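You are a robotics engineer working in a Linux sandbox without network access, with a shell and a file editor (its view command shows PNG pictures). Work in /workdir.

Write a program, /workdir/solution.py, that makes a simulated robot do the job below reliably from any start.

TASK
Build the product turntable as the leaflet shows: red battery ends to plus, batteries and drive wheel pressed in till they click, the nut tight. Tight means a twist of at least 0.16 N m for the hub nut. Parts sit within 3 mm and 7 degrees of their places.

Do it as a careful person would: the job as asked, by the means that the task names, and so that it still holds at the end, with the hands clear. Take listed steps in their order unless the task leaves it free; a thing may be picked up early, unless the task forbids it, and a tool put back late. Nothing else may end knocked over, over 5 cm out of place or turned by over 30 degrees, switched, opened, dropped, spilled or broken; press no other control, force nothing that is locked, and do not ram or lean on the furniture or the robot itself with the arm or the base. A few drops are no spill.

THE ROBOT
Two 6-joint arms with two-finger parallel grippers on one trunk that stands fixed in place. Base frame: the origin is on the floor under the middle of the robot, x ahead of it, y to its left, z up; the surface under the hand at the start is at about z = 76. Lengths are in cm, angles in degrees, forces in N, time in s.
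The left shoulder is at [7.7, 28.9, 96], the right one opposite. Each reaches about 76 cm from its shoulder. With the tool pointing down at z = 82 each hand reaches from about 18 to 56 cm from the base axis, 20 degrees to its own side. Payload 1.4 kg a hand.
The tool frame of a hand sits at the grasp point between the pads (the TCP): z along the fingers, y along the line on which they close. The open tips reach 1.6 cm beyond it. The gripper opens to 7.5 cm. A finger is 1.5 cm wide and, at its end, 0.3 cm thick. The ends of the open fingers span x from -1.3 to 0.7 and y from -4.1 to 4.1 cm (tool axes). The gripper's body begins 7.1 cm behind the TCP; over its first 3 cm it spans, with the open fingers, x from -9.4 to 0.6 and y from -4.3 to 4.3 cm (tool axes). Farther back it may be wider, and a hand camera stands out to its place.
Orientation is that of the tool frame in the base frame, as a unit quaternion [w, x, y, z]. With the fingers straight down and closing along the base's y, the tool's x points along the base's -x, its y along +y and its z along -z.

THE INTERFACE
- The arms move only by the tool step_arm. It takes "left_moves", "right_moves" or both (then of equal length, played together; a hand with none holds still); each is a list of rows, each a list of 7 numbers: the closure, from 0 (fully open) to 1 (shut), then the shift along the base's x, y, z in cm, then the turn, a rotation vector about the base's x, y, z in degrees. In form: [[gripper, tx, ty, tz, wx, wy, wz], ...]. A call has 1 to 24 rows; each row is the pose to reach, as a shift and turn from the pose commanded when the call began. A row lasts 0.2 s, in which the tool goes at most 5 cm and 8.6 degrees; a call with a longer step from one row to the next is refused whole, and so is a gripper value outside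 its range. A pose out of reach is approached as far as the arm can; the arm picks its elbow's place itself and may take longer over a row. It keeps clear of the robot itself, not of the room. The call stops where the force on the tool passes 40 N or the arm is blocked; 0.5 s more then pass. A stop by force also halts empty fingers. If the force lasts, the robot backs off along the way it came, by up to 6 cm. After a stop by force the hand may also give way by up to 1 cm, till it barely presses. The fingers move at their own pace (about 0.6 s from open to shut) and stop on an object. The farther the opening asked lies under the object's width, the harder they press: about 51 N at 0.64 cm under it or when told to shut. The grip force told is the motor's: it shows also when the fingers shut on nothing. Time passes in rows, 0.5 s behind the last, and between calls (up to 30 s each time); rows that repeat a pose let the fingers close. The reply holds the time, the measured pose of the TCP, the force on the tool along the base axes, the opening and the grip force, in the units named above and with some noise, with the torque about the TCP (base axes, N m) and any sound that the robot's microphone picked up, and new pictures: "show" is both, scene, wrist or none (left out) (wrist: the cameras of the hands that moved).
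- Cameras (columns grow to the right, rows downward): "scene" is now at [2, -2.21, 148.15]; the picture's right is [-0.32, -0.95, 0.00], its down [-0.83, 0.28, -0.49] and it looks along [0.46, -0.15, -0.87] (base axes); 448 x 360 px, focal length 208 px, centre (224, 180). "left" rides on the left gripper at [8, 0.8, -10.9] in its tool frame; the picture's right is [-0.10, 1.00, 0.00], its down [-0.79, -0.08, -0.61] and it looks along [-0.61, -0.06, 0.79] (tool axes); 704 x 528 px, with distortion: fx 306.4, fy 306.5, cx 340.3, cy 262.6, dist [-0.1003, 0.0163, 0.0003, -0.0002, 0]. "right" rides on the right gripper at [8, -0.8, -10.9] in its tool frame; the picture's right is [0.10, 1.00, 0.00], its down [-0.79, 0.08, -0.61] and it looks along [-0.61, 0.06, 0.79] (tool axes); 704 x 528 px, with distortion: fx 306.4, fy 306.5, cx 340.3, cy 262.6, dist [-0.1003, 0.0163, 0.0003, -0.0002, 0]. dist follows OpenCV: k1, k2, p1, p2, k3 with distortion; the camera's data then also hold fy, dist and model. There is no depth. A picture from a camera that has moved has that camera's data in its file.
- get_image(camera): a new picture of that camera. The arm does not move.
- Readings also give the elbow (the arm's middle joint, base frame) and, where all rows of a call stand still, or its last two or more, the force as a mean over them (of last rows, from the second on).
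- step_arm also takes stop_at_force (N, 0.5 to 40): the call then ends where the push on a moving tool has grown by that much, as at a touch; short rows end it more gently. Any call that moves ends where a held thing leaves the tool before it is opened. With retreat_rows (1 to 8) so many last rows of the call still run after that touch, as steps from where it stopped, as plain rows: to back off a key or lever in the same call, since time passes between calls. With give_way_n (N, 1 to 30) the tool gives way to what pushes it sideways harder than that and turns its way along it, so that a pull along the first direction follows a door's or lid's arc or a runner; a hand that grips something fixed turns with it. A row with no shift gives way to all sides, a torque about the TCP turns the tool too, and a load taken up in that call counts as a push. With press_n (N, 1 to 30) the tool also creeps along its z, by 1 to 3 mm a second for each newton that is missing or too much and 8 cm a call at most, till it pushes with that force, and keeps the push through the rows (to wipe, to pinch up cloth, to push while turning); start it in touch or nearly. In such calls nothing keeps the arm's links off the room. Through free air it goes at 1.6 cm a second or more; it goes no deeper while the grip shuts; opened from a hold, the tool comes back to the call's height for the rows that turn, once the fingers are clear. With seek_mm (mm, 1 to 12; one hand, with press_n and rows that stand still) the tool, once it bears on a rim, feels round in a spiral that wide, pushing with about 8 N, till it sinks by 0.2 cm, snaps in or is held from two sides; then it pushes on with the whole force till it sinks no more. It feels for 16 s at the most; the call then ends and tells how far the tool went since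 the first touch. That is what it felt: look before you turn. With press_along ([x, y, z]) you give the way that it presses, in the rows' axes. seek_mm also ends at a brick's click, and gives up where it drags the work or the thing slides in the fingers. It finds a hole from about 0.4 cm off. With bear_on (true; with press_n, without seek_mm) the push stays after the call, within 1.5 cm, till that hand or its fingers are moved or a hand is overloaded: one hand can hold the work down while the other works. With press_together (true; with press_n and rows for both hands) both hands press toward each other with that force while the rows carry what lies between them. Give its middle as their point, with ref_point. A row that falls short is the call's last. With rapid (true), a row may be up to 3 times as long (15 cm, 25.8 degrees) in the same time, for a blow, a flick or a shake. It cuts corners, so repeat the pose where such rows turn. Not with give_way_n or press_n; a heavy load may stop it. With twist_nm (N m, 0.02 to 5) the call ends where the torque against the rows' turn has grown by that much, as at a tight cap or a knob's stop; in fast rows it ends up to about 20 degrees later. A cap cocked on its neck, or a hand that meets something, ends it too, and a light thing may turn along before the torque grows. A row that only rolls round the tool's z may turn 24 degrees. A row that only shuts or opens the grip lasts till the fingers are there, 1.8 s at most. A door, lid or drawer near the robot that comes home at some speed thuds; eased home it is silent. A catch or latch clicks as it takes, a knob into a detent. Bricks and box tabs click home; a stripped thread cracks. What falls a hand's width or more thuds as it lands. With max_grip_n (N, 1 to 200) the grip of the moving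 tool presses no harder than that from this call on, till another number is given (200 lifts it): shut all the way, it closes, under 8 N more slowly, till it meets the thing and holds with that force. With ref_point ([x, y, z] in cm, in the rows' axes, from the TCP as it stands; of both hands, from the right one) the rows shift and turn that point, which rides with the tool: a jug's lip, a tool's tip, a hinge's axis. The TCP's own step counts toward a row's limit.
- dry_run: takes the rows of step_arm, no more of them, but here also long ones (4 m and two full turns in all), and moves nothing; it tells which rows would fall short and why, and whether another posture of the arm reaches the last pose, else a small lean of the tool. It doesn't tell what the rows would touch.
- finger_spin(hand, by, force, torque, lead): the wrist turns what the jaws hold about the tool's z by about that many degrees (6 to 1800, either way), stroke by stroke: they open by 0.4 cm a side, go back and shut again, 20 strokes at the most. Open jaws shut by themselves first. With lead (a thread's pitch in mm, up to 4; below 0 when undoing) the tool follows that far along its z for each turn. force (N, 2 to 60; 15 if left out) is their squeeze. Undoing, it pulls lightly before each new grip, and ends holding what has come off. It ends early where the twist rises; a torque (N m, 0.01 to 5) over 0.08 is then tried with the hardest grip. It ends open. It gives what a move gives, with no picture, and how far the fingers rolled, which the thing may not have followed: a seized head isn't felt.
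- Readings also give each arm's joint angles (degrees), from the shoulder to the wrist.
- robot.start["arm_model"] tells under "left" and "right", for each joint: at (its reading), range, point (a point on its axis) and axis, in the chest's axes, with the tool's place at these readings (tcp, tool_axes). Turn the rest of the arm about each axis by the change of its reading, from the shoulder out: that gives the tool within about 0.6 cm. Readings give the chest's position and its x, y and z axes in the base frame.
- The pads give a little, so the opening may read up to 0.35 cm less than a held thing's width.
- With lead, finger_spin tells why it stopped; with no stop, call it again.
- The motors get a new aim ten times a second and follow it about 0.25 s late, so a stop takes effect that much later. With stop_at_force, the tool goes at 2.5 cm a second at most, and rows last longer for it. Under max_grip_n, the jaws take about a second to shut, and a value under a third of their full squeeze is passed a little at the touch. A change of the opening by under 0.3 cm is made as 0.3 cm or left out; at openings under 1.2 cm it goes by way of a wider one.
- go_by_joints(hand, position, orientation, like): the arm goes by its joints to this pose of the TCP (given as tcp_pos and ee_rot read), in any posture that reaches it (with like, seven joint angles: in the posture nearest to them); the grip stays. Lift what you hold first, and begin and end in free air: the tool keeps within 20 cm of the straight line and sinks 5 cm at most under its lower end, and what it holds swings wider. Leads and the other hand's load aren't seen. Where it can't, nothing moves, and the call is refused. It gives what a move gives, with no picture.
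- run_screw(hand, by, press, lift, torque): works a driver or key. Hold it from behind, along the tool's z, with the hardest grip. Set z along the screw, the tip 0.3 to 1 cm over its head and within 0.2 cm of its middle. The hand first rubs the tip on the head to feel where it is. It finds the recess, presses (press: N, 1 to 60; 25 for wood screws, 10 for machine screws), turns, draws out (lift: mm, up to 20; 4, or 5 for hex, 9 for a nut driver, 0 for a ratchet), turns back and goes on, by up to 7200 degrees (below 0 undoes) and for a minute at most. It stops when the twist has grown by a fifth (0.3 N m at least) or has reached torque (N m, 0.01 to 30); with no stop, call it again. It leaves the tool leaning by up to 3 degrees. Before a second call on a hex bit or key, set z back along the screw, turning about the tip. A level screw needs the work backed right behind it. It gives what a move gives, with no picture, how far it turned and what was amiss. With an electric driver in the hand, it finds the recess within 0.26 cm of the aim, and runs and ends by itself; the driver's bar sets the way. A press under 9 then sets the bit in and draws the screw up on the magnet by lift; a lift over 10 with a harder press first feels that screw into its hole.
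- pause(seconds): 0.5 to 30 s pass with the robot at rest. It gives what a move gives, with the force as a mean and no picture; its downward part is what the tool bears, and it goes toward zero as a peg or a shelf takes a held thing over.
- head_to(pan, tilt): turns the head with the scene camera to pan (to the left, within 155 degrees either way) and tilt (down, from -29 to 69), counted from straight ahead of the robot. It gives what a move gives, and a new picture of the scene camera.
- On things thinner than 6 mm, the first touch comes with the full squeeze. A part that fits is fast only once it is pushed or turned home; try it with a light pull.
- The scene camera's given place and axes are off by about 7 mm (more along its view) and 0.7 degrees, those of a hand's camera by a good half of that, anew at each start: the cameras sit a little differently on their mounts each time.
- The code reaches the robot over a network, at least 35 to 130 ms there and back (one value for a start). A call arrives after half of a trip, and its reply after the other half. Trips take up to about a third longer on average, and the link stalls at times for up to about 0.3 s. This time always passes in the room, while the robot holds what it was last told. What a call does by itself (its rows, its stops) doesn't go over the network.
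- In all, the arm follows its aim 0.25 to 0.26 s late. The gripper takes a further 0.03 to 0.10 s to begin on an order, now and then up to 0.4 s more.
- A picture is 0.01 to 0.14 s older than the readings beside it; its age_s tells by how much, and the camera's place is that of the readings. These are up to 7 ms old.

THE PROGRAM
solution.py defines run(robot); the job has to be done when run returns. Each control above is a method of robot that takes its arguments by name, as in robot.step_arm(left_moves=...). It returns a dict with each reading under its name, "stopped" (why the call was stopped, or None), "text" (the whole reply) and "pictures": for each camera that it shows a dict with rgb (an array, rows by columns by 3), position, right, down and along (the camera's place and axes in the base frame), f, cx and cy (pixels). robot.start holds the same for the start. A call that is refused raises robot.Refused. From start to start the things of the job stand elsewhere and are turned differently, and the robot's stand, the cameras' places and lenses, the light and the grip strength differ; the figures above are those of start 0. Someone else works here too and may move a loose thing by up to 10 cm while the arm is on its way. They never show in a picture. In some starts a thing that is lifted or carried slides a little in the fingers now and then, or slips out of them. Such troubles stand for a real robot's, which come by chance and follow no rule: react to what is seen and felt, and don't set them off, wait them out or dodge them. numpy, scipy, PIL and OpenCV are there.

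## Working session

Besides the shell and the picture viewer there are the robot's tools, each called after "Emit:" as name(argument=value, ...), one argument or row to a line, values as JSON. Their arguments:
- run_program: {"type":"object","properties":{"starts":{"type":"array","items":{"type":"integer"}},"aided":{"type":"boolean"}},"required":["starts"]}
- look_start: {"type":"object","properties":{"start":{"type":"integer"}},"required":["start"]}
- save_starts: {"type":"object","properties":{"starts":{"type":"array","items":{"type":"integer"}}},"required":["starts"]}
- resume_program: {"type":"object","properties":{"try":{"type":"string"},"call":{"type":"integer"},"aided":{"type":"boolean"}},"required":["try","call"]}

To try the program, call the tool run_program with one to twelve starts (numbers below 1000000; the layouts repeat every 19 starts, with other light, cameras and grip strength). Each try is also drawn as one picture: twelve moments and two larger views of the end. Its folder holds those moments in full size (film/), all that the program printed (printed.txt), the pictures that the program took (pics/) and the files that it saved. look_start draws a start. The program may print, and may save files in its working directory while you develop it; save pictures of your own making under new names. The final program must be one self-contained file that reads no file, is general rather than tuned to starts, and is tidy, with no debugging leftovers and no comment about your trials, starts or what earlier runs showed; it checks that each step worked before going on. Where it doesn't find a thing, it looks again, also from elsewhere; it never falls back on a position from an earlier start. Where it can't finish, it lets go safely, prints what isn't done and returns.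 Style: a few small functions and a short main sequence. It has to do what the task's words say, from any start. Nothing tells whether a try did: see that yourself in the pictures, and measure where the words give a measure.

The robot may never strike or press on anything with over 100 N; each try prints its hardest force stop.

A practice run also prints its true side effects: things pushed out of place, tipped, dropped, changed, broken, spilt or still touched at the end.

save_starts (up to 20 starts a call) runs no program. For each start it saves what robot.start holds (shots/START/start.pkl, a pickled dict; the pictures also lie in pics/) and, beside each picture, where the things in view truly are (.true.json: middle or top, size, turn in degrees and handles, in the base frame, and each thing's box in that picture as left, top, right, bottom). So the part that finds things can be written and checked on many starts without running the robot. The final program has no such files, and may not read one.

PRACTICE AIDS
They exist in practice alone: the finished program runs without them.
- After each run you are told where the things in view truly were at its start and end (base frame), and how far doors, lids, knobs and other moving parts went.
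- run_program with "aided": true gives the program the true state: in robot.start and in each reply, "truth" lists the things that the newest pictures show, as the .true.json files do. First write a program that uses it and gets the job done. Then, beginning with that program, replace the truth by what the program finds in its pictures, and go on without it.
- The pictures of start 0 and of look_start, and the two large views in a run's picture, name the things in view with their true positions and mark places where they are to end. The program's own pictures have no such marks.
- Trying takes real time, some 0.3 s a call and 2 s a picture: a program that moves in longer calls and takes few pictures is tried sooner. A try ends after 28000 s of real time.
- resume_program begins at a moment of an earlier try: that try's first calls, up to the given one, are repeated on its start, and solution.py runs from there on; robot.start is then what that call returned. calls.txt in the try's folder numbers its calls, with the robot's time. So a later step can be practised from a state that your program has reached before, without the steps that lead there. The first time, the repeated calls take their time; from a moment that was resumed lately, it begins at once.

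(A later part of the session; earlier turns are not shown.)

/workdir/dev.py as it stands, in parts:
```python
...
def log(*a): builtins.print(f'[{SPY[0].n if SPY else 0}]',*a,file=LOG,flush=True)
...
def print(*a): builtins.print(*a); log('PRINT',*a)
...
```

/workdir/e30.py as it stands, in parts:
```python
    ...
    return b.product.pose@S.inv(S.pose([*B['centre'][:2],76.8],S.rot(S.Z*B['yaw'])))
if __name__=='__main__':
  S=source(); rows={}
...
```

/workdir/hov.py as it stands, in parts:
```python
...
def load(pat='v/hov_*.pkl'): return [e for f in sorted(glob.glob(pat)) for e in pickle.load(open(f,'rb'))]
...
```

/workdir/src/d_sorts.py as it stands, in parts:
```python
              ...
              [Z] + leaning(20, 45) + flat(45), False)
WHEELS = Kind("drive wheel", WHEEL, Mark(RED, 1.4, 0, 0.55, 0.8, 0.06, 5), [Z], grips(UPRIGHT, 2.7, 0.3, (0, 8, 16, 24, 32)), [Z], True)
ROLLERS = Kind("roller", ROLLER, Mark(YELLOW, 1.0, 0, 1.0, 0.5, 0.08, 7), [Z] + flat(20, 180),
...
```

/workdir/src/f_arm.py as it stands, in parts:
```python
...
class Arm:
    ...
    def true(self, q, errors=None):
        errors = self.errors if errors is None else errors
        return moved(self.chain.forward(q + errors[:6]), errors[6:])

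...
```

```bash
cd /workdir && cat src/j_handle.py src/k_nut.py src/z_main.py
```

```text
# ---------------------------------------------------------------- taking, carrying and fitting a part

def backed(T, distance):
    return T @ pose(-Z * distance)


class Doubt:
    """How far a held part may truly lie from where it is seen, mostly along the camera's ray: a cloud of weighted errors."""

    def __init__(self, ray, across):
        errors = RANDOM.normal(0, across, (4000, 3)) + RANDOM.normal(0, 0.25, (4000, 1)) * ray
        self.errors, self.weights = errors * RANDOM.choice([1, 1, 1, 1, 2.5], (4000, 1)), np.ones(4000)

    def best_aim(self):
        aims = -RANDOM.choice(self.errors, 300, p=self.weights / self.weights.sum()) * [1, 1, 0]
        return aims[(np.exp(-norm((aims[:, None] + self.errors)[..., :2], axis=2) ** 2 / 0.03) @ self.weights).argmax()]

    def landed(self, place, seat):
        """Learn from the place, counted from its seat, at which the part is seen held up. Returns the chance that it is in."""
        self.errors += RANDOM.normal(0, 0.015, self.errors.shape)
        places, axis = place + self.errors + RANDOM.normal(0, 0.03, self.errors.shape), seat.T[:3, 2]
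        misses = places * [1, 1, 0]
        misses = norm(misses if axis[2] > 0.5 else (misses + np.outer(misses @ axis, axis)) / 2, axis=1)
        inside = misses < seat.funnel[0][0]
        suits = np.exp(-0.5 * ((places[:, 2] - np.interp(misses, *zip(*seat.funnel))) / 0.11) ** 2)
        chance = (suits * inside) @ self.weights / ((suits + 0.015) @ self.weights)
        self.weights *= suits + np.where(inside, 0.01, 0.03)
        self.weights /= self.weights.sum()
        return chance


class Hand:
    """An arm at work on one part. hold is the part's pose in the tool's axes while it is held."""

    def __init__(self, bench, part, carry):
        self.bench, self.part, self.shape, self.name = bench, part, part.shape, part.kind.name
        self.carry, self.arm, self.grip, self.hold = carry, carry.arm, carry.grip, None
        self.standoff = TIP + 0.6 - apply(inv(self.grip.T), self.shape.points)[:, 2].min()
        part.pose = carry.start

    def see_part(self):
        """Find the part anew before the open fingers. Returns the tool's pose for taking it."""
        T, quality = refit(self.arm.look(), self.shape, self.part.pose, 1.2, [0.3, 0.3, 0.3, 2, 2, 2])
        log('see_part', round(quality, 2), (T - self.part.pose)[:3, 3], round(angle(T[:3, 2], self.part.pose[:3, 2]), 1))
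        if quality < 0.35:
            raise Trouble(f"the {self.name} isn't where it was")
        self.part.pose = T
        return T @ self.grip.T

    def take(self):
        arm, grip = self.arm, self.grip
        arm.other.park()
        arm.travel(backed(self.part.pose @ grip.T, self.standoff + 2), grip.width + ROOM)
        arm.settle(backed(self.see_part(), self.standoff), 0.2)
        goal = self.see_part()
        arm.settle(backed(goal, self.standoff - 0.2), 0.12)
        arm.straight(goal)
        with suppress(Trouble):
            arm.settle(goal, 0.15)
        log('at part', gap(goal, arm.pose), arm.force)
        if norm(gap(goal, arm.pose)[:3]) > 0.6:
            raise Trouble(f"the fingers don't get round the {self.name}")
        middle = (inv(arm.pose) @ self.part.pose)[:3, 3]
        arm.set_opening(0, max_grip_n=self.part.kind.squeeze)
        log('width', arm.width, grip.width)
        self.check_width()
        self.hold = pose(middle * [1, 0, 1], grip.T[:3, :3].T)
        arm.load = apply(self.hold, self.shape.points)
        arm.straight(moved(arm.pose, Z * 4))
        self.see_hold(arm.look(), least_shift=0)

    def check_width(self):
        if not -0.55 < self.arm.width - self.grip.width < 0.25:
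            raise Trouble(f"the {self.name} isn't held as it should be")

    def see_hold(self, view, least_shift=0.15):
        """Find how the part sits in the fingers, and mask it in the view. Its distance from the camera, which a picture
        tells poorly, is kept unless it has shifted."""
        self.check_width()
        tool, closing = self.arm.pose, self.hold[1, :3]
        gripper, view.hidden = view.hidden, np.zeros_like(view.hidden)
        model = self.shape.among(solids_at(inv(self.hold), finger_solids(self.arm.width))).edges
        slack, fits = np.r_[0.1 - 0.05 * abs(closing), 0.5 + 1.5 * abs(closing)], []
        for tilt in (0, -8, 8, -18, 18):
            start = tool @ self.hold @ turned(closing * tilt)
            for guess in [start] + ranked(view, model, [start], 1):
                T, quality = fit_pose([view], model, guess, slack, (4, 3, 2, 2))
                fits.append((T, quality - 0.08 * (guess is not start) - 0.1 * (tilt != 0)))
        T, quality = best_of(fits)
        log('hold', round(quality, 2), gap(self.hold, inv(tool) @ T), (inv(tool) @ T)[:3, 3])
        if quality < 0.3:
            raise Trouble(f"the {self.name} has shifted in the fingers")
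        shift, ray = (T - tool @ self.hold)[:3, 3], unit((T - view.T)[:3, 3])
        if norm(np.cross(shift, ray)) < least_shift:
            T = moved(T, -ray * (shift @ ray))
        self.hold, self.part.pose, view.hidden = inv(tool) @ T, T, gripper
        view.hide(self.part.points())

    def look_down(self, at_base=True):
        view = self.arm.look()
        self.see_hold(view)
        if at_base and not self.bench.see_base(view):
            raise Trouble("the base isn't where it was")

    def tool_for(self, T):
        """The tool's pose that brings the part to the pose T in the base."""
        return self.bench.product.pose @ T @ inv(self.hold)

    def offset(self, T):
        return (inv(self.bench.product.pose) @ self.part.pose - T)[:3, 3]

    def bring(self, T, hover):
        """Carry the part over the pose T in the base. The platter hides the base from there, so with it the base is seen from the side."""
        arm, over = self.arm, self.tool_for(moved(T, Z * hover))
        lookouts = [moved(over, Z * arm.lift_needed(over)) @ pose(np.array([-2, y, 0]) * (self.shape is PLATTER)) for y in (14, -14)]
        arm.travel(max(lookouts, key=lambda lookout: arm.chain.room(arm.joints(lookout))))
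        self.look_down()
        cost = arm.costs(self.tool_for(T)[None], self.bench.obstacles(self.part) - Z * 0.6, LEVEL, arm.width, arm.width)[0]
        if not np.isfinite(cost) or norm(gap(inv(self.grip.T), self.hold)[3:]) > 14:
            raise Trouble(f"the {self.name} is held askew")
        arm.travel(self.tool_for(moved(T, Z * (hover + 0.4))))

    def hover(self, T):
        """Hold the part at the pose T in the base, as the hand's camera sees both."""
        self.arm.glide([self.tool_for(T)])
        for _ in range(4):
            self.look_down(at_base=self.shape is not PLATTER)
            miss = gap(self.arm.pose, self.tool_for(T))
            log('miss', self.offset(T), miss[3:], rel_truth(self.name))
            if norm(miss[:3]) > 2:
                self.arm.travel(self.tool_for(T))
            self.arm.settle(self.tool_for(T), 0.11)
            if norm(miss[:3]) < 0.5 and norm(miss[3:]) < 2.5:
                return
        raise Trouble(f"the {self.name} doesn't come to rest over its place")

    def feel_in(self, T, seat):
        """Lower the part to the pose T in the base. Where it is held up, lift it and try the likeliest spot. Returns whether it went in."""
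        arm, hidden, height, drifts = self.arm, self.shape is PLATTER, seat.funnel[-1][1] + 0.6, [np.zeros(3)] * 2
        ray = (inv(self.bench.product.pose) @ self.tool_for(T))[:3, :3] @ unit((self.hold - arm.mount)[:3, 3])
        doubt = Doubt(ray, 0.18 if hidden else 0.06)
        for peck in range(20 if hidden else 10):
            aim = moved(T, doubt.best_aim() - np.mean(drifts, axis=0))
            self.hover(moved(aim, Z * height))
            arm.heard = ""
            arm.sink(self.tool_for(aim), height, lowest=-1.6)
            self.look_down(at_base=not hidden)
            place, chance = self.offset(T), doubt.landed(self.offset(T), seat)
            log('peck', peck, self.name, 'aim', (aim - T)[:2, 3], 'at', place, 'chance %.2f' % chance, 'err', doubt.weights @ doubt.errors, 'ray', ray, rel_truth(self.name))
            if "snap" in arm.heard or chance > 0.75 and (not seat.clicks or arm.press_till_click(self.part.pose[:3, 3])):
                return True
            drifts.append(self.offset(aim).clip(-0.3, 0.3) * [1, 1, 0])
            height = max(place[2], seat.funnel[1][1] - 0.2) + 0.55
            arm.glide([moved(arm.pose, Z * (height - place[2]))])
        return False

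    def fit(self, seat):
        """Take the part to its seat and check it there: by its click, or else by eye."""
        T = inv(self.bench.product.pose) @ self.carry.end
        self.take()
        for _ in range(2):
            self.bring(T, seat.funnel[-1][1] + 0.6)
            if self.feel_in(T, seat):
                self.let_go()
                if seat.clicks:
                    return self.bench.add(self.part, T)
                if self.bench.confirm(self.arm, self.part, T):
                    return None
                raise Trouble(f"the {self.name} doesn't sit right")
        raise Trouble(f"the {self.name} doesn't go into its place")

    def set_down(self, T):
        """Lower the part onto the board, where it is to have about the pose T."""
        goal = T @ self.grip.T
        goal = moved(goal, (T - goal @ self.hold)[:3, 3])
        self.arm.travel(moved(goal, Z * 1.5))
        self.check_width()
        self.arm.sink(goal, 1.5, lowest=-2.2)
        self.part.pose = self.arm.pose @ self.hold

    def relay(self):
        self.take()
        self.set_down(self.carry.end)
        self.let_go()

    def let_go(self):
        arm, self.hold = self.arm, None
        arm.relax()
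        arm.set_opening(max(arm.width + LEAST_ROOM * arm.closure, self.grip.width + LEAST_ROOM))
        arm.load = NOTHING
        arm.straight(backed(arm.pose, self.standoff + 1))

    def give_up(self):
        """Get the hand free. What it still holds goes back to where it was taken from."""
        if self.hold is not None:
            self.part.pose = self.arm.pose @ self.hold
            with suppress(Trouble):
                if self.arm.width > 0.5:
                    self.set_down(self.carry.start)
        with suppress(Trouble):
            self.let_go()


# ---------------------------------------------------------------- tightening the nut

NUT_LOOSE, NUT_HOME, NUT_PITCH = 8.0, 7.28, 0.125
TURNING_GRIPS = grips(UPRIGHT, 2.95, 0.25, (0, 8, 16, 24, 32))
TURNING_OPENING, TIGHT = 5.5, 0.18


def longest_stroke(bench):
    """The arm and the tool's poses in the nut's axes, 10 degrees apart and clockwise, for the best stroke round the hub."""
    strokes, hub, obstacles = [], bench.product.pose @ pose(Z * NUT_LOOSE), bench.obstacles()
    obstacles = obstacles[norm(obstacles - hub[:3, 3], axis=1) > 1.8]
    for arm in bench.arms:
        for grip in TURNING_GRIPS:
            circle = np.array([turned(Z * -turn) @ grip.T for turn in range(0, 360, 10)])
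            costs = arm.costs(hub @ circle, obstacles, LEVEL, grip.width, TURNING_OPENING, 2)
            for first in range(36):
                run = np.roll(costs, -first)[:19]
                run = run[:np.cumprod(run < 4).sum()]
                if len(run) > 3:
                    strokes.append((len(run) / (1 + run.mean()), arm, np.roll(circle, -first, 0)[:len(run)]))
    if not strokes:
        raise Trouble("no arm can turn the hub nut")
    return max(strokes, key=lambda stroke: stroke[0])[1:]


def twist(arm, hub):
    """The torque that the hand feels about the hub's axis."""
    return (arm.moment + np.cross((arm.pose - hub)[:3, 3] / 100, arm.force)) @ hub[:3, 2]


class Wrench:
    """Turns the nut stroke by stroke, and keeps count of the turns and of the twists felt while the nut ran free."""

    def __init__(self, bench):
        self.bench, self.turns, self.free = bench, 0, {}

    def nut(self):
        return pose(Z * max(NUT_HOME, NUT_LOOSE - self.turns * NUT_PITCH))

    def stroke(self, arm, hub, poses):
        """Turn the gripped nut through one stroke. Returns True as soon as it has twisted back twice running."""
        stride, firm = 3 if self.turns < 4.5 else 1, 0
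        for first in range(1, len(poses), stride):
            steps, free = poses[first:first + stride], self.free.setdefault((arm.side, (first - 1) // 3), [])
            arm.glide(moved(hub, -Z * (0.45 if self.turns < 1.5 else 0.1)) @ steps, pace=2)
            self.turns += len(steps) / 36
            log('tw', round(self.turns, 2), round(twist(arm, hub), 2), len(free) and round(np.median(free), 2), arm.force)
            if free and twist(arm, hub) > np.median(free) + TIGHT:
                firm += 1
            else:
                firm = 0
                free.append(twist(arm, hub))
            if firm == 2:
                return True
        return False

    def turn_till_tight(self):
        bench, product, tight = self.bench, self.bench.product, False
        arm, poses = longest_stroke(bench)
        log('stroke', arm.side, len(poses), round(angle(poses[0][:3, 2], -Z)))
        arm.other.park()
        arm.travel(product.pose @ pose(Z * (NUT_LOOSE + 3.5)) @ poses[0], TURNING_OPENING)
        while not tight:
            if self.turns > 9:
                raise Trouble("the hub nut doesn't get tight")
            if not bench.see_base(arm.look()):
                raise Trouble("the base isn't where it was")
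            hub = product.pose @ self.nut()
            arm.straight(hub @ poses[0])
            arm.settle(hub @ poses[0], 0.15)
            arm.set_opening(0, max_grip_n=38)
            if not 2.4 < arm.width < 3.2:
                raise Trouble("the hub nut isn't between the fingers")
            tight = self.stroke(arm, hub, poses)
            log('turns %.2f' % self.turns, arm.width, tr('hub nut', 'turntable base'))
            arm.relax()
            arm.set_opening(TURNING_OPENING)
            arm.glide([backed(arm.pose, 3)] if tight else moved(hub, Z) @ poses[::-1], pace=3)
        return arm


# ---------------------------------------------------------------- the job

def fit_next(bench, seat):
    """Get a part into a seat. After a mishap, free the hand, look where things are and try another way."""
    mishaps = 0
    for _ in range(10):
        part, hand = easiest_part(bench, seat.kind, mishaps), None
        try:
            bench.locate(part)
            hand = Hand(bench, part, plan(bench, part, seat, mishaps))
            if hand.carry.to_seat:
                return hand.fit(seat)
            hand.relay()
        except Trouble as trouble:
            print(f"Trying again: {trouble}.")
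            mishaps += 1
            if hand:
                hand.give_up()
            bench.locate_base()
            if hand and norm((part.pose - bench.product.pose @ seat.T)[:2, 3]) < 2:
                part.pose = bench.product.pose @ seat.T
                if not seat.clicks and bench.confirm(hand.arm, part, seat.T):
                    return None
    raise Trouble(f"the {seat.kind.name} could not be fitted")


def free_hand(arm):
    """Open fingers that are shut, and take the hand away."""
    with suppress(Trouble):
        if arm.closure == 1:
            arm.relax()
            arm.set_opening(arm.width + ROOM)
        arm.park()


def tighten(bench, seat):
    """Tighten the nut that has been put on, and see that it has run down. If it has come off instead, put it on again."""
    wrench = Wrench(bench)
    for _ in range(4):
        try:
            arm = wrench.turn_till_tight()
            if bench.confirm(arm, bench.take_back(NUTS), pose(Z * NUT_HOME)):
                return
            raise Trouble("the hub nut is stiff but not seen down on the hub")
        except Trouble as trouble:
            print(f"Trying again: {trouble}.")
            for arm in bench.arms:
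                free_hand(arm)
            bench.locate_base()
            nut, arm = bench.take_back(NUTS), bench.nearest_first(bench.product.pose[:3, 3])[0]
            if not bench.confirm(arm, nut, wrench.nut()):
                wrench.turns = 0
                if not bench.confirm(arm, nut, seat.T):
                    fit_next(bench, seat)
    raise Trouble("the hub nut could not be tightened")


def run(robot):
    bench, to_do = Bench(robot), list(SEATS)
    try:
        bench.set_up()
        while to_do:
            fit_next(bench, to_do[0])
            if to_do[0].kind is NUTS:
                tighten(bench, to_do[0])
            to_do.pop(0)
        print("The turntable is built.")
    except Trouble as trouble:
        print(f"Stopped: {trouble}. Not done: {', '.join(seat.kind.name for seat in to_do)}.")
    for arm in bench.arms:
        free_hand(arm)
```

```bash
cd /workdir && cat dev.py lg.sh pk.py b1.py mk.sh
```

```text
# ================================================================ development only
import pickle, time, builtins, os
np.set_printoptions(suppress=True,precision=2,linewidth=200)
REPLAY=os.environ.get('REPLAY')
LOG=None if REPLAY else open('log.txt','w')
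SPY=[]
def log(*a): builtins.print(f'[{SPY[0].n if SPY else 0}]',*a,file=LOG,flush=True)
TRUTH={}
def _strip(o):
    o=dict(o)
    if o.get('pictures'): o['pictures']={k:{a:b for a,b in p.items() if a!='rgb'} for k,p in o['pictures'].items()}
    return o
QUIET=('time_s','left joints','right joints','stops so far','left_','right_','chest','head pan','picture','Picture','truth')
class Halt(BaseException): pass
class Spy:
    def __init__(s,r):
        s.r=r; s.n=0; s.start=r.start; s.Refused=r.Refused; s.take(r.start); SPY[:]=[s]
        s.f=None if REPLAY else open('calls.pkl','wb')
        s.save('start',{},r.start)
    def save(s,k,a,o):
        if s.f: pickle.dump((k,a,_strip(o)),s.f); s.f.flush()
    def take(s,o):
        if o.get('truth'):
            for n in {t['name'] for t in o['truth']}: TRUTH[n]=[t for t in o['truth'] if t['name']==n]
    def __getattr__(s,k):
        def f(**a):
            if not REPLAY and (os.path.exists('/workdir/STOP') or os.path.exists('STOP')): raise Halt()
            try: o=getattr(s.r,k)(**a)
            except s.Refused as e:
                s.save(k,a,{'refused':str(e)}); log('REFUSED',k,e); raise
            s.n+=1; s.take(o); s.save(k,a,o)
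            extra=[l for l in o.get('text','').split('\n') if l.strip() and not l.startswith(QUIET)]
            if (o.get('stopped') or extra) and k!='get_image': log('>>',k,o.get('stopped'),' / '.join(extra)[:400])
            return o
        return f
_look=Arm.look
def look(self):
    v=_look(self); v.n=self.robot.n; v.side=self.side; v.gains=self.gains; REPLAY and VIEWS.append(v); return v
Arm.look=look
VIEWS=[]

def save_state(b,tag):
    arms=[{k:v for k,v in a.__dict__.items() if k not in('robot','other')} for a in b.arms]
    names={id(k.shape):i for i,k in enumerate(PARTS)}
    for a in arms: a['chain']=a['chain'].__dict__
    if not REPLAY: pickle.dump(dict(arms=arms,board=b.board,ribs=b.ribs,base=b.product.pose,fitted=[(names[id(s)],T) for s,T in b.product.fitted],loose=[(names[id(p.shape)],p.pose) for p in b.loose]),open(f'state_{tag}.pkl','wb'))
    log('STATE',tag,'call',b.robot.n,'cpu %.0f'%time.process_time(),'wall %.0f'%(time.time()-T0))
T0=time.time()
def load_state(robot,path):
    d=pickle.load(open(path,'rb')); b=Bench.__new__(Bench); b.robot=robot; b.product=Product(); b.board=d.get('board'); b.ribs=d.get('ribs',NOTHING)
    b.arms=[Arm.__new__(Arm) for _ in range(2)]
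    for a,o,s in zip(b.arms,b.arms[::-1],d['arms']):
        c=Chain.__new__(Chain); c.__dict__.update(s['chain']); a.__dict__.update(s); a.chain=c; a.robot=robot; a.other=o; a.columns=np.vstack([ring(r, z, 2) + a.chain.foot * [1, y, 0] for r, y in ((6.5, 1), (9, -1)) for z in range(86, 112, 2)]+ [[PLATFORM_FRONT - 0.5, y, PLATFORM_TOP - 0.5] for y in range(-45, 46, 2)])
    b.product.pose=d['base']; b.product.fitted=[(PARTS[i].shape,T) for i,T in d['fitted']]; b.loose=[]
    for i,T in d['loose']: b.loose.append(Part(PARTS[i])); b.loose[-1].pose=T
    return b
def rel_truth(name):
    if 'turntable base' not in TRUTH: return ''
    B=TRUTH['turntable base'][0]; R=rot(Z*B['yaw'])
    return [(R.T@(np.array(t['centre'])-B['centre'])+Z*3.9,t.get('tilt')) for t in TRUTH.get(name,[]) if norm(np.array(t['centre'])[:2]-B['centre'][:2])<9]
def tr(*names,near=None): return [(t['centre'],t['yaw'],t['tilt']) for n in names for t in TRUTH.get(n,[]) if near is None or norm(t['centre']-near)<4]
def print(*a): builtins.print(*a); log('PRINT',*a)
_fit_next,_tighten,_run=fit_next,tighten,run
def fit_next(bench,seat):
    save_state(bench,len(bench.product.fitted)); return _fit_next(bench,seat)
def tighten(bench,seat):
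    save_state(bench,'nut'); return _tighten(bench,seat)
def run(robot):
    try: _run(Spy(robot))
    except Halt: log('HALTED')
    except Exception:
        import traceback; log(traceback.format_exc()); raise
#!/bin/sh
# lg.sh run from to [pattern]
awk -v a=$2 -v b=$3 '{n=substr($1,2)+0; if(n>=a&&n<=b) print}' runs/$1/log.txt | grep -E "${4:-.}" | sed -e 's/array(//g; s/np.float64//g; s/  */ /g; s/\[ /[/g; s/ \]/]/g' | cut -c1-${W:-190}
"""pk.py RUN : pecks per fitting"""
import glob,re,sys
for d in sorted(glob.glob(f'runs/{sys.argv[1]}*')):
    out=[];last=None
    for l in open(d+'/log.txt'):
        m=re.match(r'\[(\d+)\] peck (\d+) ([a-z ]+) aim',l)
        if m:
            if m[2]=='0': out.append([f'{m[3][:3]}@{m[1]}',0])
            out[-1][1]=int(m[2])+1
        elif 'PRINT' in l: out.append(['!'+l.split(']')[0][1:]+':'+l.split('PRINT')[1].replace('Trying again: the ','').strip()[:34],None])
    print(d[5:],' '.join(a if n is None else f'{a}:{n}' for a,n in out), [l.split('cpu')[1].strip() for l in open(d+'/log.txt') if 'STATE' in l][-1:])
from dv import *
S=source(); Z=S.Z
for d in sorted(glob.glob('runs/03[0-9]_*')):
    rec=records(d); B=[t for k,a,o in rec[:8] for t in o.get('truth') or [] if t['name']=='turntable base']
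    for k,a,o in rec[:8]:
        if k=='head_to' and B:
            v=view_of(S,o,'scene'); p=S.base_spots(v,S.Product(),np.array([48,0,76.8]),28)
            print(d[5:],a['pan'],[(np.round(x[:2]-B[0]['centre'][:2],1)) for x in p], S.spots(v,S.DARK,8.5,78.3,np.array([48,0,76.8]),28,6) if not p else '')
#!/bin/sh
cat src/*.py dev.py ${1:-ex.py} > solution.py && python -c "import ast;ast.parse(open('solution.py').read())"
```

```bash
cd /workdir && python pk.py 034; for d in runs/034_*; do echo == $d; grep -E "\] peck" $d/log.txt | grep -v platter | sed -e 's/array(//g; s/np.float64//g; s/  */ /g; s/\[ /[/g; s/ \]/]/g' | cut -c1-210 | head -0; done; grep -c "\] peck" runs/034_*/log.txt; ./lg.sh 034_start64 0 9999 "peck" | W=260 head -20
```

```text
034_start58 !4:Stopped: the base wasn't found. No []
034_start59 !42:right arm was stopped: stopped in  bat@100:2 bat@146:1 mot@180:1 dri@218:1 rol@280:1 rol@313:1 rol@349:2 pla@405:10 hub@535:9 pli@889:1 !893:The turntable is built. ['189 wall 1685']
034_start62 bat@57:1 bat@90:1 mot@129:1 dri@165:1 rol@198:1 rol@255:1 rol@317:1 pla@349:3 hub@418:4 pli@714:1 !718:The turntable is built. ['126 wall 1422']
034_start64 bat@58:1 bat@92:2 mot@142:10 mot@251:10 !346:motor doesn't go into its place. mot@389:10 mot@500:10 !613:motor doesn't go into its place. mot@654:10 mot@798:8 dri@941:1 rol@977:10 rol@1071:10 !1151:roller doesn't go into its place. rol@1191:1 rol@1227:1 rol@1263:2 pla@1309:2 !1333:right arm's aim is out of reach. !1345:right arm's aim is out of reach. !1357:right arm's aim is out of reach. !1374:hub nut isn't where it was. !1387:right arm's aim is out of reach. hub@1422:4 pli@1703:2 !1718:The turntable is built. ['235 wall 2770']
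034_start65 bat@90:1 bat@125:1 mot@189:1 dri@217:2 rol@268:1 rol@303:2 rol@344:1 pla@389:8 hub@499:1 pli@761:1 !765:The turntable is built. ['159 wall 1537']
034_start66 !39:left arm doesn't get to its aim. !59:battery isn't held as it should be bat@163:1 !183:left arm was stopped: stopped in r bat@244:2 mot@289:10 !383:motor is held askew. mot@424:3 dri@476:1 rol@514:1 rol@546:1 rol@578:1 pla@619:2 hub@676:10 hub@776:2 !1021:plinth is held askew. pli@1068:5 !1122:The turntable is built. ['259 wall 2135']
034_start70 bat@53:2 !95:battery doesn't come to rest over  bat@137:1 bat@185:1 mot@247:10 !366:motor is held askew. mot@408:2 dri@455:1 rol@494:2 rol@534:1 rol@563:2 pla@610:4 hub@687:9 pli@1051:2 !1066:The turntable is built. ['204 wall 2032']
034_start71 bat@57:1 bat@96:1 mot@129:4 dri@197:1 rol@232:1 rol@272:10 rol@371:10 !457:roller doesn't go into its place. rol@501:10 rol@601:10 !685:roller doesn't go into its place. rol@730:2 rol@771:3 pla@827:3 hub@891:3 pli@1168:5 !1220:The turntable is built. ['175 wall 1900']
== runs/034_start58
== runs/034_start59
== runs/034_start62
== runs/034_start64
== runs/034_start65
== runs/034_start66
== runs/034_start70
== runs/034_start71
runs/034_start58/log.txt:0
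runs/034_start59/log.txt:29
runs/034_start62/log.txt:15
runs/034_start64/log.txt:94
runs/034_start65/log.txt:19
runs/034_start66/log.txt:39
runs/034_start70/log.txt:37
runs/034_start71/log.txt:64
[58] peck 0 battery aim [0.01 0.] at [-0.04 0. 0.45] chance 0.84 err [0.04 -0. 0.06] ray [-0.41 -0.03 -0.91] [([-1.2, 2.7, 2.4]), 3)]
[92] peck 0 battery aim [-0.01 -0.] at [-0.11 0.03 0.65] chance 0.67 err [0.01 -0.01 -0.01] ray [0.7 0.08 -0.71] [([-1.2, 2.7, 2.]), 3), ([-1.2, -2.7, 2.4]), 8)]
[103] peck 1 battery aim [-0.06 -0.] at [-0.11 -0. 0.56] chance 0.83 err [0.04 -0. -0.04] ray [0.7 0.08 -0.71] [([-1.2, 2.7, 2.]), 3), ([-1.1, -2.7, 2.3]), 9)]
[142] peck 0 motor aim [0. -0.] at [-0.21 0.06 -0.15] chance 0.27 err [0.04 -0.02 0.23] ray [-0.02 0.02 -1.] [([5.9, 0.1, 2.5]), 3)]
[154] peck 1 motor aim [0.02 -0.01] at [-0.2 0.04 -0.14] chance 0.45 err [0.08 -0.03 0.51] ray [-0.02 0.02 -1.] [([5.9, 0.1, 2.5]), 4)]
[165] peck 2 motor aim [-0.01 0.01] at [-0.2 0.05 -0.15] chance 0.46 err [0.07 -0.03 0.6] ray [-0.02 0.02 -1.] [([5.9, 0.1, 2.5]), 3)]
[175] peck 3 motor aim [-0.01 -0.01] at [-0.19 0.06 -0.15] chance 0.37 err [0.05 -0.03 0.69] ray [-0.02 0.02 -1.] [([5.9, 0.1, 2.5]), 3)]
[185] peck 4 motor aim [-0.01 -0.01] at [-0.2 0.04 -0.15] chance 0.34 err [0.05 -0.03 0.73] ray [-0.02 0.02 -1.] [([5.9, 0.1, 2.5]), 3)]
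[196] peck 5 motor aim [-0. -0.02] at [-0.2 0.05 -0.15] chance 0.21 err [0.04 -0.03 0.8] ray [-0.02 0.02 -1.] [([5.9, 0.1, 2.5]), 3)]
[206] peck 6 motor aim [-0. 0.02] at [-0.2 0.05 -0.14] chance 0.27 err [0.04 -0.03 0.79] ray [-0.02 0.02 -1.] [([5.9, 0.1, 2.5]), 4)]
[216] peck 7 motor aim [-0.02 -0.01] at [-0.2 0.05 -0.14] chance 0.15 err [0.02 -0.02 0.84] ray [-0.02 0.02 -1.] [([5.9, 0.1, 2.5]), 4)]
[227] peck 8 motor aim [0.23 -0.04] at [-0.18 0.07 -0.14] chance 0.17 err [0.01 -0.02 0.88] ray [-0.02 0.02 -1.] [([5.9, 0.1, 2.5]), 3)]
[237] peck 9 motor aim [0.28 -0.03] at [-0.19 0.07 -0.14] chance 0.10 err [-0.02 -0.01 0.93] ray [-0.02 0.02 -1.] [([5.9, 0.1, 2.5]), 3)]
[251] peck 0 motor aim [-0. -0.] at [-0.2 0.05 -0.15] chance 0.33 err [0.03 -0.01 0.22] ray [-0.03 0.01 -1.] [([5.9, 0.1, 2.5]), 3)]
[262] peck 1 motor aim [0.02 -0.01] at [-0.19 0.04 -0.15] chance 0.49 err [0.07 -0.02 0.52] ray [-0.03 0.01 -1.] [([5.9, 0.1, 2.5]), 3)]
[272] peck 2 motor aim [-0. -0.01] at [-0.19 0.05 -0.15] chance 0.40 err [0.05 -0.03 0.64] ray [-0.03 0.01 -1.] [([5.9, 0.1, 2.5]), 3)]
[282] peck 3 motor aim [0.01 -0.01] at [-0.19 0.04 -0.15] chance 0.39 err [0.04 -0.04 0.69] ray [-0.03 0.01 -1.] [([5.9, 0.1, 2.5]), 3)]
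[292] peck 4 motor aim [0.02 -0.01] at [-0.18 0.06 -0.15] chance 0.34 err [0.03 -0.04 0.71] ray [-0.03 0.01 -1.] [([5.9, 0.1, 2.5]), 3)]
[303] peck 5 motor aim [-0.01 -0.02] at [-0.19 0.04 -0.15] chance 0.28 err [-0. -0.04 0.79] ray [-0.03 0.01 -1.] [([5.8, 0.1, 2.5]), 3)]
[314] peck 6 motor aim [0.08 -0.01] at [-0.19 0.05 -0.15] chance 0.19 err [-0.01 -0.04 0.83] ray [-0.03 0.01 -1.] [([5.8, 0.1, 2.5]), 3)]
```

```bash
cd /workdir && cat > pk2.py <<'EOF'
"""pk2.py RUN regex : compact pecks"""
import glob,re,sys,numpy as np
def nums(s): return [float(x) for x in re.findall(r'-?\d+\.?\d*(?:e-?\d+)?',s)]
SE={'battery':[(-1.2,2.71,1.9),(-1.2,-2.71,1.9)],'motor':[(5.98,0,2.4)],'drive wheel':[(5.98,0,3.7)],'roller':[(2.83,5.3,3.4),(-6.01,0,3.4),(2.83,-5.3,3.4)],'platter':[(0,0,4.9)],'hub nut':[(0,0,8.0)],'plinth':[(0,0,7.0)]}
def pecks(pat):
  for d in sorted(glob.glob(f'runs/{pat}*')):
    for l in open(d+'/log.txt'):
        m=re.match(r'\[(\d+)\] peck (\d+) ([a-z ]+) aim (\[.*?\]) at (\[.*?\]) chance (\S+) err (\[.*?\]) ray (\[.*?\])(.*)',l)
        if m:
            t=np.array(nums(m[9].replace('float64',''))).reshape(-1,4)
            yield dict(run=d[5:],call=int(m[1]),k=int(m[2]),name=m[3],aim=np.array(nums(m[4])),at=np.array(nums(m[5])),chance=float(m[6]),ray=np.array(nums(m[8])),truth=t)
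if __name__=='__main__':
  last=None
  for p in pecks(sys.argv[1]):
    if not re.search(sys.argv[2],p['name']): continue
    t=p['truth']
    if len(t):
        c=[(np.r_[x[:3]-s,x[3]]) for x in t for s in np.array(SE[p['name']])]
        c=[x for x in c if np.hypot(*x[:2])<1.5] or c
        t=max(c,key=lambda x:np.linalg.norm(x[:3])+x[3]/30)
    f=lambda v:' '.join('%.2f'%x for x in v).replace('0.','.')
    if p['k']==0: print('--',p['run'][-2:],p['name'],p['call'],'ray',f(p['ray']))
    print(f"  aim {f(p['aim'])} at {f(p['at'])} p {p['chance']} | {' '.join('%.1f'%x for x in t)}")
EOF
python pk2.py 034 "motor" | awk '/^--/{n=0} {n++; if(n<=6) print}'
```

```text
-- 59 motor 180 ray .32 .26 -.91
  aim -.00 -.01 at .12 .05 -.19 p 0.78 | -0.1 -0.0 0.2 2.0
-- 62 motor 129 ray .30 .33 -.90
  aim .00 .00 at .09 .03 -.14 p 0.8 | 0.0 -0.0 0.2 1.0
-- 64 motor 142 ray -.02 .02 -1.00
  aim .00 -.00 at -.21 .06 -.15 p 0.27 | -0.1 0.1 0.1 3.0
  aim .02 -.01 at -.20 .04 -.14 p 0.45 | -0.1 0.1 0.1 4.0
  aim -.01 .01 at -.20 .05 -.15 p 0.46 | -0.1 0.1 0.1 3.0
  aim -.01 -.01 at -.19 .06 -.15 p 0.37 | -0.1 0.1 0.1 3.0
  aim -.01 -.01 at -.20 .04 -.15 p 0.34 | -0.1 0.1 0.1 3.0
-- 64 motor 251 ray -.03 .01 -1.00
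  aim -.00 -.00 at -.20 .05 -.15 p 0.33 | -0.1 0.1 0.1 3.0
  aim .02 -.01 at -.19 .04 -.15 p 0.49 | -0.1 0.1 0.1 3.0
  aim -.00 -.01 at -.19 .05 -.15 p 0.4 | -0.1 0.1 0.1 3.0
  aim .01 -.01 at -.19 .04 -.15 p 0.39 | -0.1 0.1 0.1 3.0
  aim .02 -.01 at -.18 .06 -.15 p 0.34 | -0.1 0.1 0.1 3.0
-- 64 motor 389 ray .81 .14 -.57
  aim -.00 .01 at -.00 .03 .19 p 0.52 | 0.0 0.1 0.1 1.0
  aim -.02 -.01 at .01 -.01 .18 p 0.6 | 0.0 0.1 0.1 1.0
  aim -.02 -.01 at -.00 .03 .18 p 0.58 | 0.0 0.1 0.1 1.0
  aim -.03 -.00 at .01 .00 .18 p 0.52 | 0.0 0.1 0.1 1.0
  aim -.02 -.02 at -.01 .03 .17 p 0.49 | 0.0 0.1 0.0 0.0
-- 64 motor 500 ray .80 .14 -.58
  aim .01 .00 at .01 .01 .19 p 0.52 | 0.0 0.1 0.1 1.0
  aim -.01 .01 at -.00 .03 .19 p 0.64 | 0.0 0.1 0.1 1.0
  aim -.02 .01 at -.02 .04 .19 p 0.64 | 0.0 0.1 0.1 1.0
  aim -.03 .00 at -.01 .04 .18 p 0.64 | 0.0 0.1 0.0 0.0
  aim -.03 -.00 at .00 .02 .20 p 0.56 | 0.0 0.1 0.1 1.0
-- 64 motor 654 ray .80 .13 -.58
  aim -.02 -.01 at -.03 .03 .20 p 0.53 | 0.0 0.1 0.0 0.0
  aim -.04 -.00 at -.03 .02 .22 p 0.59 | 0.0 -0.0 0.1 1.0
  aim -.05 -.01 at -.03 .02 .22 p 0.57 | 0.0 -0.0 0.1 1.0
  aim -.05 -.01 at -.03 .01 .21 p 0.52 | 0.0 -0.0 0.0 0.0
  aim -.07 -.01 at -.03 .00 .20 p 0.49 | 0.0 0.1 0.0 0.0
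-- 64 motor 798 ray .88 .15 -.45
  aim .00 -.01 at .09 .01 .18 p 0.48 | 0.0 -0.0 0.0 0.0
  aim .03 -.00 at .05 .01 .21 p 0.54 | -0.1 -0.0 0.1 3.0
  aim .01 -.00 at .04 .02 .22 p 0.47 | -0.1 -0.0 0.1 3.0
  aim -.00 -.01 at .10 .02 .19 p 0.4 | 0.0 -0.0 0.1 1.0
  aim .01 .01 at .07 .02 .21 p 0.29 | -0.1 -0.0 0.1 3.0
-- 65 motor 189 ray .21 .29 -.93
  aim .00 .01 at .03 -.04 .04 p 0.76 | 0.0 -0.1 0.1 2.0
-- 66 motor 289 ray .18 .10 -.98
  aim -.00 -.00 at .00 .01 .70 p 0.05 | -0.1 -0.1 0.8 15.0
  aim .04 -.00 at .02 .06 .68 p 0.05 | -0.1 -0.0 0.8 14.0
  aim .08 -.05 at .07 .09 .65 p 0.01 | -0.1 -0.0 0.8 14.0
  aim .05 -.13 at -.02 -.01 .71 p 0.02 | -0.2 -0.1 0.9 15.0
  aim .13 -.14 at .02 .06 .68 p 0.02 | -0.1 -0.0 0.8 15.0
-- 66 motor 424 ray -.26 .62 -.74
  aim -.01 .00 at -.05 .05 .09 p 0.67 | -0.1 -0.0 0.0 0.0
  aim -.01 .01 at -.03 .06 .10 p 0.74 | -0.1 -0.0 0.1 1.0
  aim -.01 .02 at -.03 .08 .11 p 0.76 | -0.1 -0.0 0.1 1.0
-- 70 motor 247 ray .36 .13 -.92
  aim .00 .00 at .09 .05 .03 p 0.65 | -0.1 -0.0 0.1 0.0
  aim .02 .00 at .05 .03 .71 p 0.0 | -0.1 -0.0 0.8 13.0
  aim .06 -.02 at .09 .03 .68 p 0.0 | -0.1 -0.0 0.8 14.0
  aim .03 -.07 at -.13 .10 .77 p 0.0 | -0.3 0.1 0.9 14.0
  aim .08 -.09 at .12 .03 .66 p 0.0 | 0.0 -0.0 0.8 15.0
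-- 70 motor 408 ray -.13 .52 -.84
  aim -.00 .01 at -.01 .01 .12 p 0.69 | -0.1 -0.0 0.1 1.0
  aim .00 -.00 at .01 .03 .13 p 0.76 | 0.0 -0.0 0.1 1.0
-- 71 motor 129 ray -.28 .25 -.93
  aim -.00 -.00 at -.06 -.02 .08 p 0.69 | -0.1 -0.0 0.1 1.0
  aim -.00 -.00 at -.01 -.08 .08 p 0.73 | 0.0 -0.0 0.1 2.0
  aim .01 -.01 at .01 .17 .93 p 0.0 | 0.0 0.2 0.9 3.0
  aim -.00 -.05 at -.01 -.07 .07 p 0.9 | 0.0 -0.0 0.1 1.0
```

```bash
cd /workdir && python pk2.py 034 "nut" ; python pk2.py 034 "roller" | awk '/^--/{n=0} {n++; if(n<=5) print}'
```

```text
-- 59 hub nut 535 ray .00 .06 -1.00
  aim .00 -.01 at -.06 -.02 .29 p 0.6 | 0.1 -0.3 0.8 11.0
  aim .03 .01 at -.00 -.31 .28 p 0.01 | 0.2 -0.4 0.8 10.0
  aim .07 .14 at -.02 -.04 .27 p 0.17 | 0.2 -0.2 0.7 8.0
  aim .11 .18 at .19 .06 .29 p 0.01 | 0.2 -0.2 0.7 9.0
  aim -.01 .25 at -.16 .12 .24 p 0.0 | -0.0 -0.1 0.7 8.0
  aim .06 .28 at .32 .18 .28 p 0.0 | 0.2 -0.1 0.7 9.0
  aim .07 .28 at .36 .11 .26 p 0.0 | 0.3 -0.2 0.7 8.0
  aim -.03 .31 at -.06 .02 .25 p 0.0 | 0.1 -0.2 0.7 7.0
  aim -.01 .37 at -.08 .15 -.43 p 0.9 | 0.0 0.0 0.0 0.0
-- 62 hub nut 418 ray .02 -.32 -.95
  aim .00 -.00 at -.00 -.03 .29 p 0.51 | 0.0 0.1 0.7 3.0
  aim .01 .04 at -.14 .00 .28 p 0.38 | -0.1 0.2 0.7 3.0
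  aim .02 .01 at -.18 .00 .28 p 0.27 | -0.2 0.2 0.7 2.0
  aim .07 -.13 at -.02 -.13 -.37 p 0.83 | 0.0 0.0 0.0 1.0
-- 64 hub nut 1422 ray -.32 .31 -.90
  aim .01 .01 at .01 -.08 .14 p 0.62 | 0.0 0.0 0.0 0.0
  aim .01 .00 at .00 -.09 .15 p 0.69 | 0.0 0.0 0.0 0.0
  aim .02 .00 at -.08 .07 .78 p 0.0 | 0.0 0.1 0.6 1.0
  aim .07 -.06 at .00 -.07 .15 p 0.91 | 0.0 0.0 0.0 0.0
-- 65 hub nut 499 ray -.13 .13 -.98
  aim -.00 .00 at -.05 -.05 -.30 p 0.76 | 0.1 -0.0 0.1 6.0
-- 66 hub nut 676 ray -.27 -.31 -.91
  aim -.01 -.00 at -.00 .05 .25 p 0.52 | 0.0 0.0 0.0 0.0
  aim .00 .00 at -.00 .04 .26 p 0.57 | 0.0 0.0 0.0 0.0
  aim .02 .01 at -.02 .05 .26 p 0.55 | 0.0 0.0 0.0 0.0
  aim .02 .00 at -.03 .06 .26 p 0.53 | 0.0 0.0 0.0 0.0
  aim .03 .01 at .01 .04 .25 p 0.53 | 0.0 0.0 0.0 0.0
  aim .02 .01 at .00 .04 .25 p 0.52 | 0.0 0.0 0.0 0.0
  aim .02 -.01 at -.02 .03 .26 p 0.48 | 0.0 0.0 0.0 0.0
  aim .00 -.02 at -.00 .05 .25 p 0.46 | 0.0 0.0 0.0 0.0
  aim .00 -.02 at -.01 .02 .26 p 0.43 | 0.0 0.0 0.0 0.0
  aim -.00 -.03 at -.02 .01 .26 p 0.42 | 0.0 0.0 0.0 0.0
-- 66 hub nut 776 ray -.22 -.24 -.95
  aim .01 -.00 at .15 -.06 .90 p 0.01 | 0.2 -0.1 0.7 1.0
  aim -.04 .09 at -.04 .01 .27 p 0.81 | 0.0 0.0 0.0 0.0
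-- 70 hub nut 687 ray -.37 .19 -.91
  aim .00 -.01 at .10 -.08 .29 p 0.44 | 0.0 0.0 0.0 0.0
  aim .00 .00 at .09 -.07 .29 p 0.49 | 0.0 0.0 0.0 0.0
  aim .01 -.00 at .09 -.07 .29 p 0.5 | 0.0 0.0 0.0 0.0
  aim -.00 .00 at .06 -.05 .30 p 0.48 | 0.0 0.0 0.0 0.0
  aim .00 -.01 at .05 -.07 .29 p 0.46 | 0.0 0.0 0.0 0.0
  aim -.01 -.01 at .01 -.01 .30 p 0.37 | 0.0 0.0 0.0 0.0
  aim -.20 .13 at .02 .01 .30 p 0.33 | 0.0 0.0 0.0 0.0
  aim -.24 .15 at -.23 .12 .93 p 0.0 | -0.3 0.1 0.6 1.0
  aim -.01 .01 at .02 .02 .30 p 0.89 | 0.0 0.0 0.0 0.0
-- 71 hub nut 891 ray -.38 -.03 -.92
  aim -.01 -.00 at .11 .04 .53 p 0.12 | 0.2 -0.0 0.7 3.0
  aim -.11 -.03 at -.06 -.10 .53 p 0.02 | 0.1 -0.1 0.7 4.0
  aim -.16 .06 at -.14 .00 -.12 p 0.9 | 0.0 0.0 0.0 0.0
-- 59 roller 280 ray -.61 .28 -.74
  aim -.00 .01 at -.19 .08 .04 p 0.8 | 0.1 0.0 0.3 34.0
-- 59 roller 313 ray .05 .68 -.73
  aim -.01 .01 at .05 .15 -.10 p 0.87 | -0.0 0.0 0.0 22.0
-- 59 roller 349 ray .63 .27 -.73
  aim .00 -.00 at .23 .06 .09 p 0.7 | 0.0 0.1 0.0 21.0
  aim -.05 -.02 at .22 .08 .07 p 0.8 | 0.0 0.1 0.0 22.0
-- 62 roller 198 ray -.63 .29 -.72
  aim -.02 .01 at -.07 .06 -.10 p 0.87 | 0.1 0.1 0.0 10.0
-- 62 roller 255 ray -.04 .70 -.71
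  aim -.00 .02 at -.07 .10 .01 p 0.82 | -0.1 -0.1 0.2 100.0
-- 62 roller 317 ray -.59 -.36 -.73
  aim .00 .00 at -.22 -.18 -.09 p 0.83 | 0.1 0.0 0.2 144.0
-- 64 roller 977 ray -.63 .30 -.72
  aim -.01 .02 at -.18 .15 .11 p 0.63 | 0.2 -0.0 0.0 9.0
  aim .04 -.03 at -.17 .14 .12 p 0.71 | 0.2 -0.0 0.0 9.0
  aim .09 -.05 at -.21 .07 .14 p 0.67 | 0.1 -0.1 0.0 9.0
  aim .13 -.07 at -.17 .13 .14 p 0.72 | 0.2 -0.0 0.0 9.0
-- 64 roller 1071 ray -.64 .31 -.70
  aim .00 -.00 at -.25 .09 .12 p 0.57 | 0.1 -0.0 0.0 8.0
  aim .05 -.03 at -.17 .15 .15 p 0.68 | 0.2 -0.0 0.0 8.0
  aim .09 -.06 at -.16 .13 .17 p 0.68 | 0.2 -0.0 0.0 8.0
  aim .13 -.09 at -.16 .13 .18 p 0.68 | 0.2 -0.0 0.0 8.0
-- 64 roller 1191 ray -.63 .30 -.72
  aim -.01 .01 at -.06 .09 -.11 p 0.86 | 0.1 -0.0 0.0 8.0
-- 64 roller 1227 ray -.03 .69 -.72
  aim -.01 .01 at .03 .02 -.06 p 0.86 | 0.1 0.0 0.0 9.0
-- 64 roller 1263 ray -.60 -.36 -.72
  aim .00 .00 at -.05 -.14 .06 p 0.72 | -0.0 -0.0 0.2 9.0
  aim .03 .03 at -.14 .02 .06 p 0.77 | -0.0 0.0 0.2 9.0
-- 65 roller 268 ray -.62 .25 -.74
  aim -.01 -.00 at -.06 .09 -.15 p 0.86 | 0.1 0.0 0.0 69.0
-- 65 roller 303 ray .07 .67 -.74
  aim .00 .01 at .06 .23 .05 p 0.74 | 0.1 0.0 0.0 68.0
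  aim -.01 -.05 at .07 .22 .06 p 0.8 | 0.1 0.0 0.0 68.0
-- 65 roller 344 ray .55 .37 -.75
  aim .01 .02 at .30 .10 -.12 p 0.78 | 0.1 0.0 0.0 68.0
-- 66 roller 514 ray -.57 .36 -.73
  aim .01 -.01 at -.16 .14 -.06 p 0.85 | 0.0 -0.1 0.2 11.0
-- 66 roller 546 ray .05 .68 -.74
  aim -.01 .00 at -.04 .13 -.00 p 0.84 | -0.0 -0.1 0.1 10.0
-- 66 roller 578 ray -.62 -.27 -.74
  aim .01 .01 at -.02 -.06 -.05 p 0.85 | 0.0 -0.0 0.0 9.0
-- 70 roller 494 ray -.65 .27 -.71
  aim -.01 .00 at -.22 .22 -.11 p 0.75 | 0.1 0.1 0.2 20.0
  aim -.04 .01 at -.22 .23 -.11 p 0.79 | 0.1 0.1 0.2 20.0
-- 70 roller 534 ray .04 .69 -.72
  aim .00 -.01 at .04 .13 .02 p 0.84 | -0.0 0.0 0.0 22.0
-- 70 roller 563 ray .64 .30 -.71
  aim .00 .01 at .09 .07 .16 p 0.73 | -0.1 0.0 0.0 22.0
  aim -.07 -.05 at .03 .03 .13 p 0.84 | -0.1 0.0 0.0 22.0
-- 71 roller 232 ray -.63 .26 -.73
  aim .01 -.01 at -.07 .08 -.05 p 0.86 | 0.1 0.0 0.1 9.0
-- 71 roller 272 ray .07 .67 -.74
  aim .01 .01 at -.06 .19 .06 p 0.72 | -0.1 -0.1 0.3 9.0
  aim .01 -.05 at .19 .20 .06 p 0.45 | 0.1 -0.1 0.3 10.0
  aim .01 -.03 at .20 .20 .06 p 0.4 | 0.1 -0.1 0.3 10.0
  aim .02 -.03 at .20 .21 .06 p 0.43 | 0.1 -0.1 0.3 10.0
-- 71 roller 371 ray .07 .67 -.74
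  aim -.00 -.00 at .07 .19 .07 p 0.73 | 0.0 -0.1 0.3 10.0
  aim -.01 -.05 at .18 .21 .06 p 0.5 | 0.1 -0.1 0.3 10.0
  aim -.00 -.07 at .14 .20 .05 p 0.65 | 0.1 -0.1 0.3 10.0
  aim -.01 -.10 at .20 .21 .06 p 0.42 | 0.1 -0.1 0.3 10.0
-- 71 roller 501 ray -.07 .70 -.71
  aim -.01 -.01 at -.01 .15 .16 p 0.72 | 0.0 -0.2 0.4 10.0
  aim .01 -.10 at -.27 .16 .16 p 0.15 | -0.2 -0.2 0.4 10.0
  aim .02 -.11 at -.17 .16 .17 p 0.27 | -0.1 -0.2 0.4 10.0
  aim -.01 -.13 at -.20 .16 .17 p 0.18 | -0.1 -0.2 0.4 11.0
-- 71 roller 601 ray -.08 .70 -.71
  aim -.01 .00 at -.02 .14 .16 p 0.72 | 0.0 -0.2 0.4 10.0
  aim .01 -.10 at -.15 .16 .17 p 0.48 | -0.1 -0.2 0.4 10.0
  aim -.00 -.11 at -.09 .14 .18 p 0.67 | 0.0 -0.2 0.4 10.0
  aim -.01 -.15 at -.16 .16 .17 p 0.51 | -0.1 -0.1 0.4 10.0
-- 71 roller 730 ray -.07 .69 -.72
  aim -.00 -.01 at .01 .19 .13 p 0.68 | 0.0 0.0 0.0 99.0
  aim -.00 -.09 at .03 .01 -.07 p 0.9 | -0.1 0.0 0.0 99.0
-- 71 roller 771 ray -.57 -.39 -.73
  aim .02 .01 at -.07 -.10 .19 p 0.64 | -0.1 0.1 0.0 92.0
  aim .09 .07 at -.15 .01 .19 p 0.65 | -0.1 0.1 0.0 92.0
  aim .13 .08 at -.12 -.03 .19 p 0.76 | -0.1 0.1 0.0 91.0
```

```bash
cd /workdir && cat truth.py | head -20; python - <<'EOF'
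import json,glob
for s in range(19):
    f=glob.glob(f'shots/{s}/pics/*scene*.true.json')
    if not f: print(s,'none'); continue
    d=json.load(open(f[0]))
    d=d if isinstance(d,list) else d.get('things',d)
    out=[]
    for n in ('hub nut','motor','roller','drive wheel','turntable base'):
        out.append(n[:3]+':'+' '.join(f"{t['centre'][2]}/{t.get('tilt')}" for t in d if t['name']==n))
    print(s,*out)
EOF
```

```text
import json,glob
def things(s):
    out=[]
    for c in ['scene','left','right']:
        for t in json.load(open(f'shots/{s}/pics/000_{c}.true.json'))['things']:
            if not any(o['name']==t['name'] and o['centre']==t['centre'] for o in out): out.append(t)
    return out
if __name__=='__main__':
    import pickle
    for s in range(19):
        d=pickle.load(open(f'shots/{s}/start.pkl','rb'))
        print('---',s,d['left_tcp_pos'],d['right_tcp_pos'],d['head pan, tilt'],d['pictures']['scene']['f'],d['pictures']['left']['f'],d['pictures']['right']['f'],d['chest position'])
        for t in sorted(things(s),key=lambda t:t['name']):
            if t['name'] in('mobile phone','table tripod','demonstration ear block'): continue
            print('  ',t['name'][:12],t['centre'],t.get('yaw'),t.get('tilt'),t.get('foot_top_z'), t['size'] if s<2 else '')
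0 hub:77.5/0 mot:78.4/0 rol:77.8/0 78.4/0 78.5/30 dri:77.3/0 tur:80.7/0
1 hub:77.5/0 mot:78.4/0 rol:76.9/90 77.8/0 78.4/22 dri:77.3/0 tur:80.7/0
2 hub:77.1/32 mot:78.4/0 rol:77.8/0 78.6/18 78.4/22 dri:77.3/0 tur:80.7/0
3 hub:77.5/0 mot:77.2/90 rol:77.8/0 77.7/90 77.8/13 dri:77.3/0 tur:80.7/0
4 hub:77.5/0 mot:77.2/90 rol:77.8/0 78.4/0 77.7/90 dri:77.3/0 tur:80.7/0
5 hub:77.5/0 mot:78.4/0 rol:76.9/90 78.5/13 77.7/90 dri:77.3/0 tur:80.7/0
6 hub:77.5/0 mot:78.4/0 rol:77.8/0 78.5/22 78.6/0 dri:77.3/0 tur:80.7/0
7 hub:77.5/0 mot:78.4/0 rol:77.8/0 77.8/0 78.6/0 dri:77.3/0 tur:80.7/0
8 hub:77.5/0 mot:78.4/0 rol:77.8/0 77.8/90 78.4/42 dri:77.3/0 tur:80.7/0
9 hub:77.5/0 mot:78.4/0 rol:77.8/0 78.4/0 78.5/2 dri:77.3/0 tur:80.7/0
10 hub:76.9/10 mot:77.2/90 rol:77.7/90 77.8/0 dri:77.3/0 tur:80.7/0
11 hub:76.9/9 mot:77.2/90 rol:77.8/0 78.6/18 77.8/0 dri:77.3/0 tur:80.7/0
12 hub:76.7/0 mot:78.4/0 rol:77.8/0 78.5/11 77.7/90 dri:77.3/0 tur:80.7/0
13 hub:77.5/0 mot:77.2/90 rol:77.8/0 78.5/8 78.5/19 dri:77.3/0 tur:80.7/0
14 hub:77.5/0 mot:78.4/0 rol:77.8/0 78.6/0 78.4/90 dri:77.3/0 tur:80.7/0
15 hub:77.5/0 mot:78.4/0 rol:78.6/0 77.7/90 78.4/0 dri:77.3/0 tur:80.7/0
16 hub:77.5/0 mot:78.4/0 rol:77.8/0 77.7/90 78.5/31 dri:77.3/0 tur:80.7/0
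17 hub:77.5/0 mot:78.4/0 rol:77.8/0 78.6/0 77.8/135 dri:77.3/0 tur:80.7/0
18 hub:77.1/40 mot:78.0/26 rol:77.0/90 77.8/157 77.7/90 dri:77.3/0 tur:80.7/0
```

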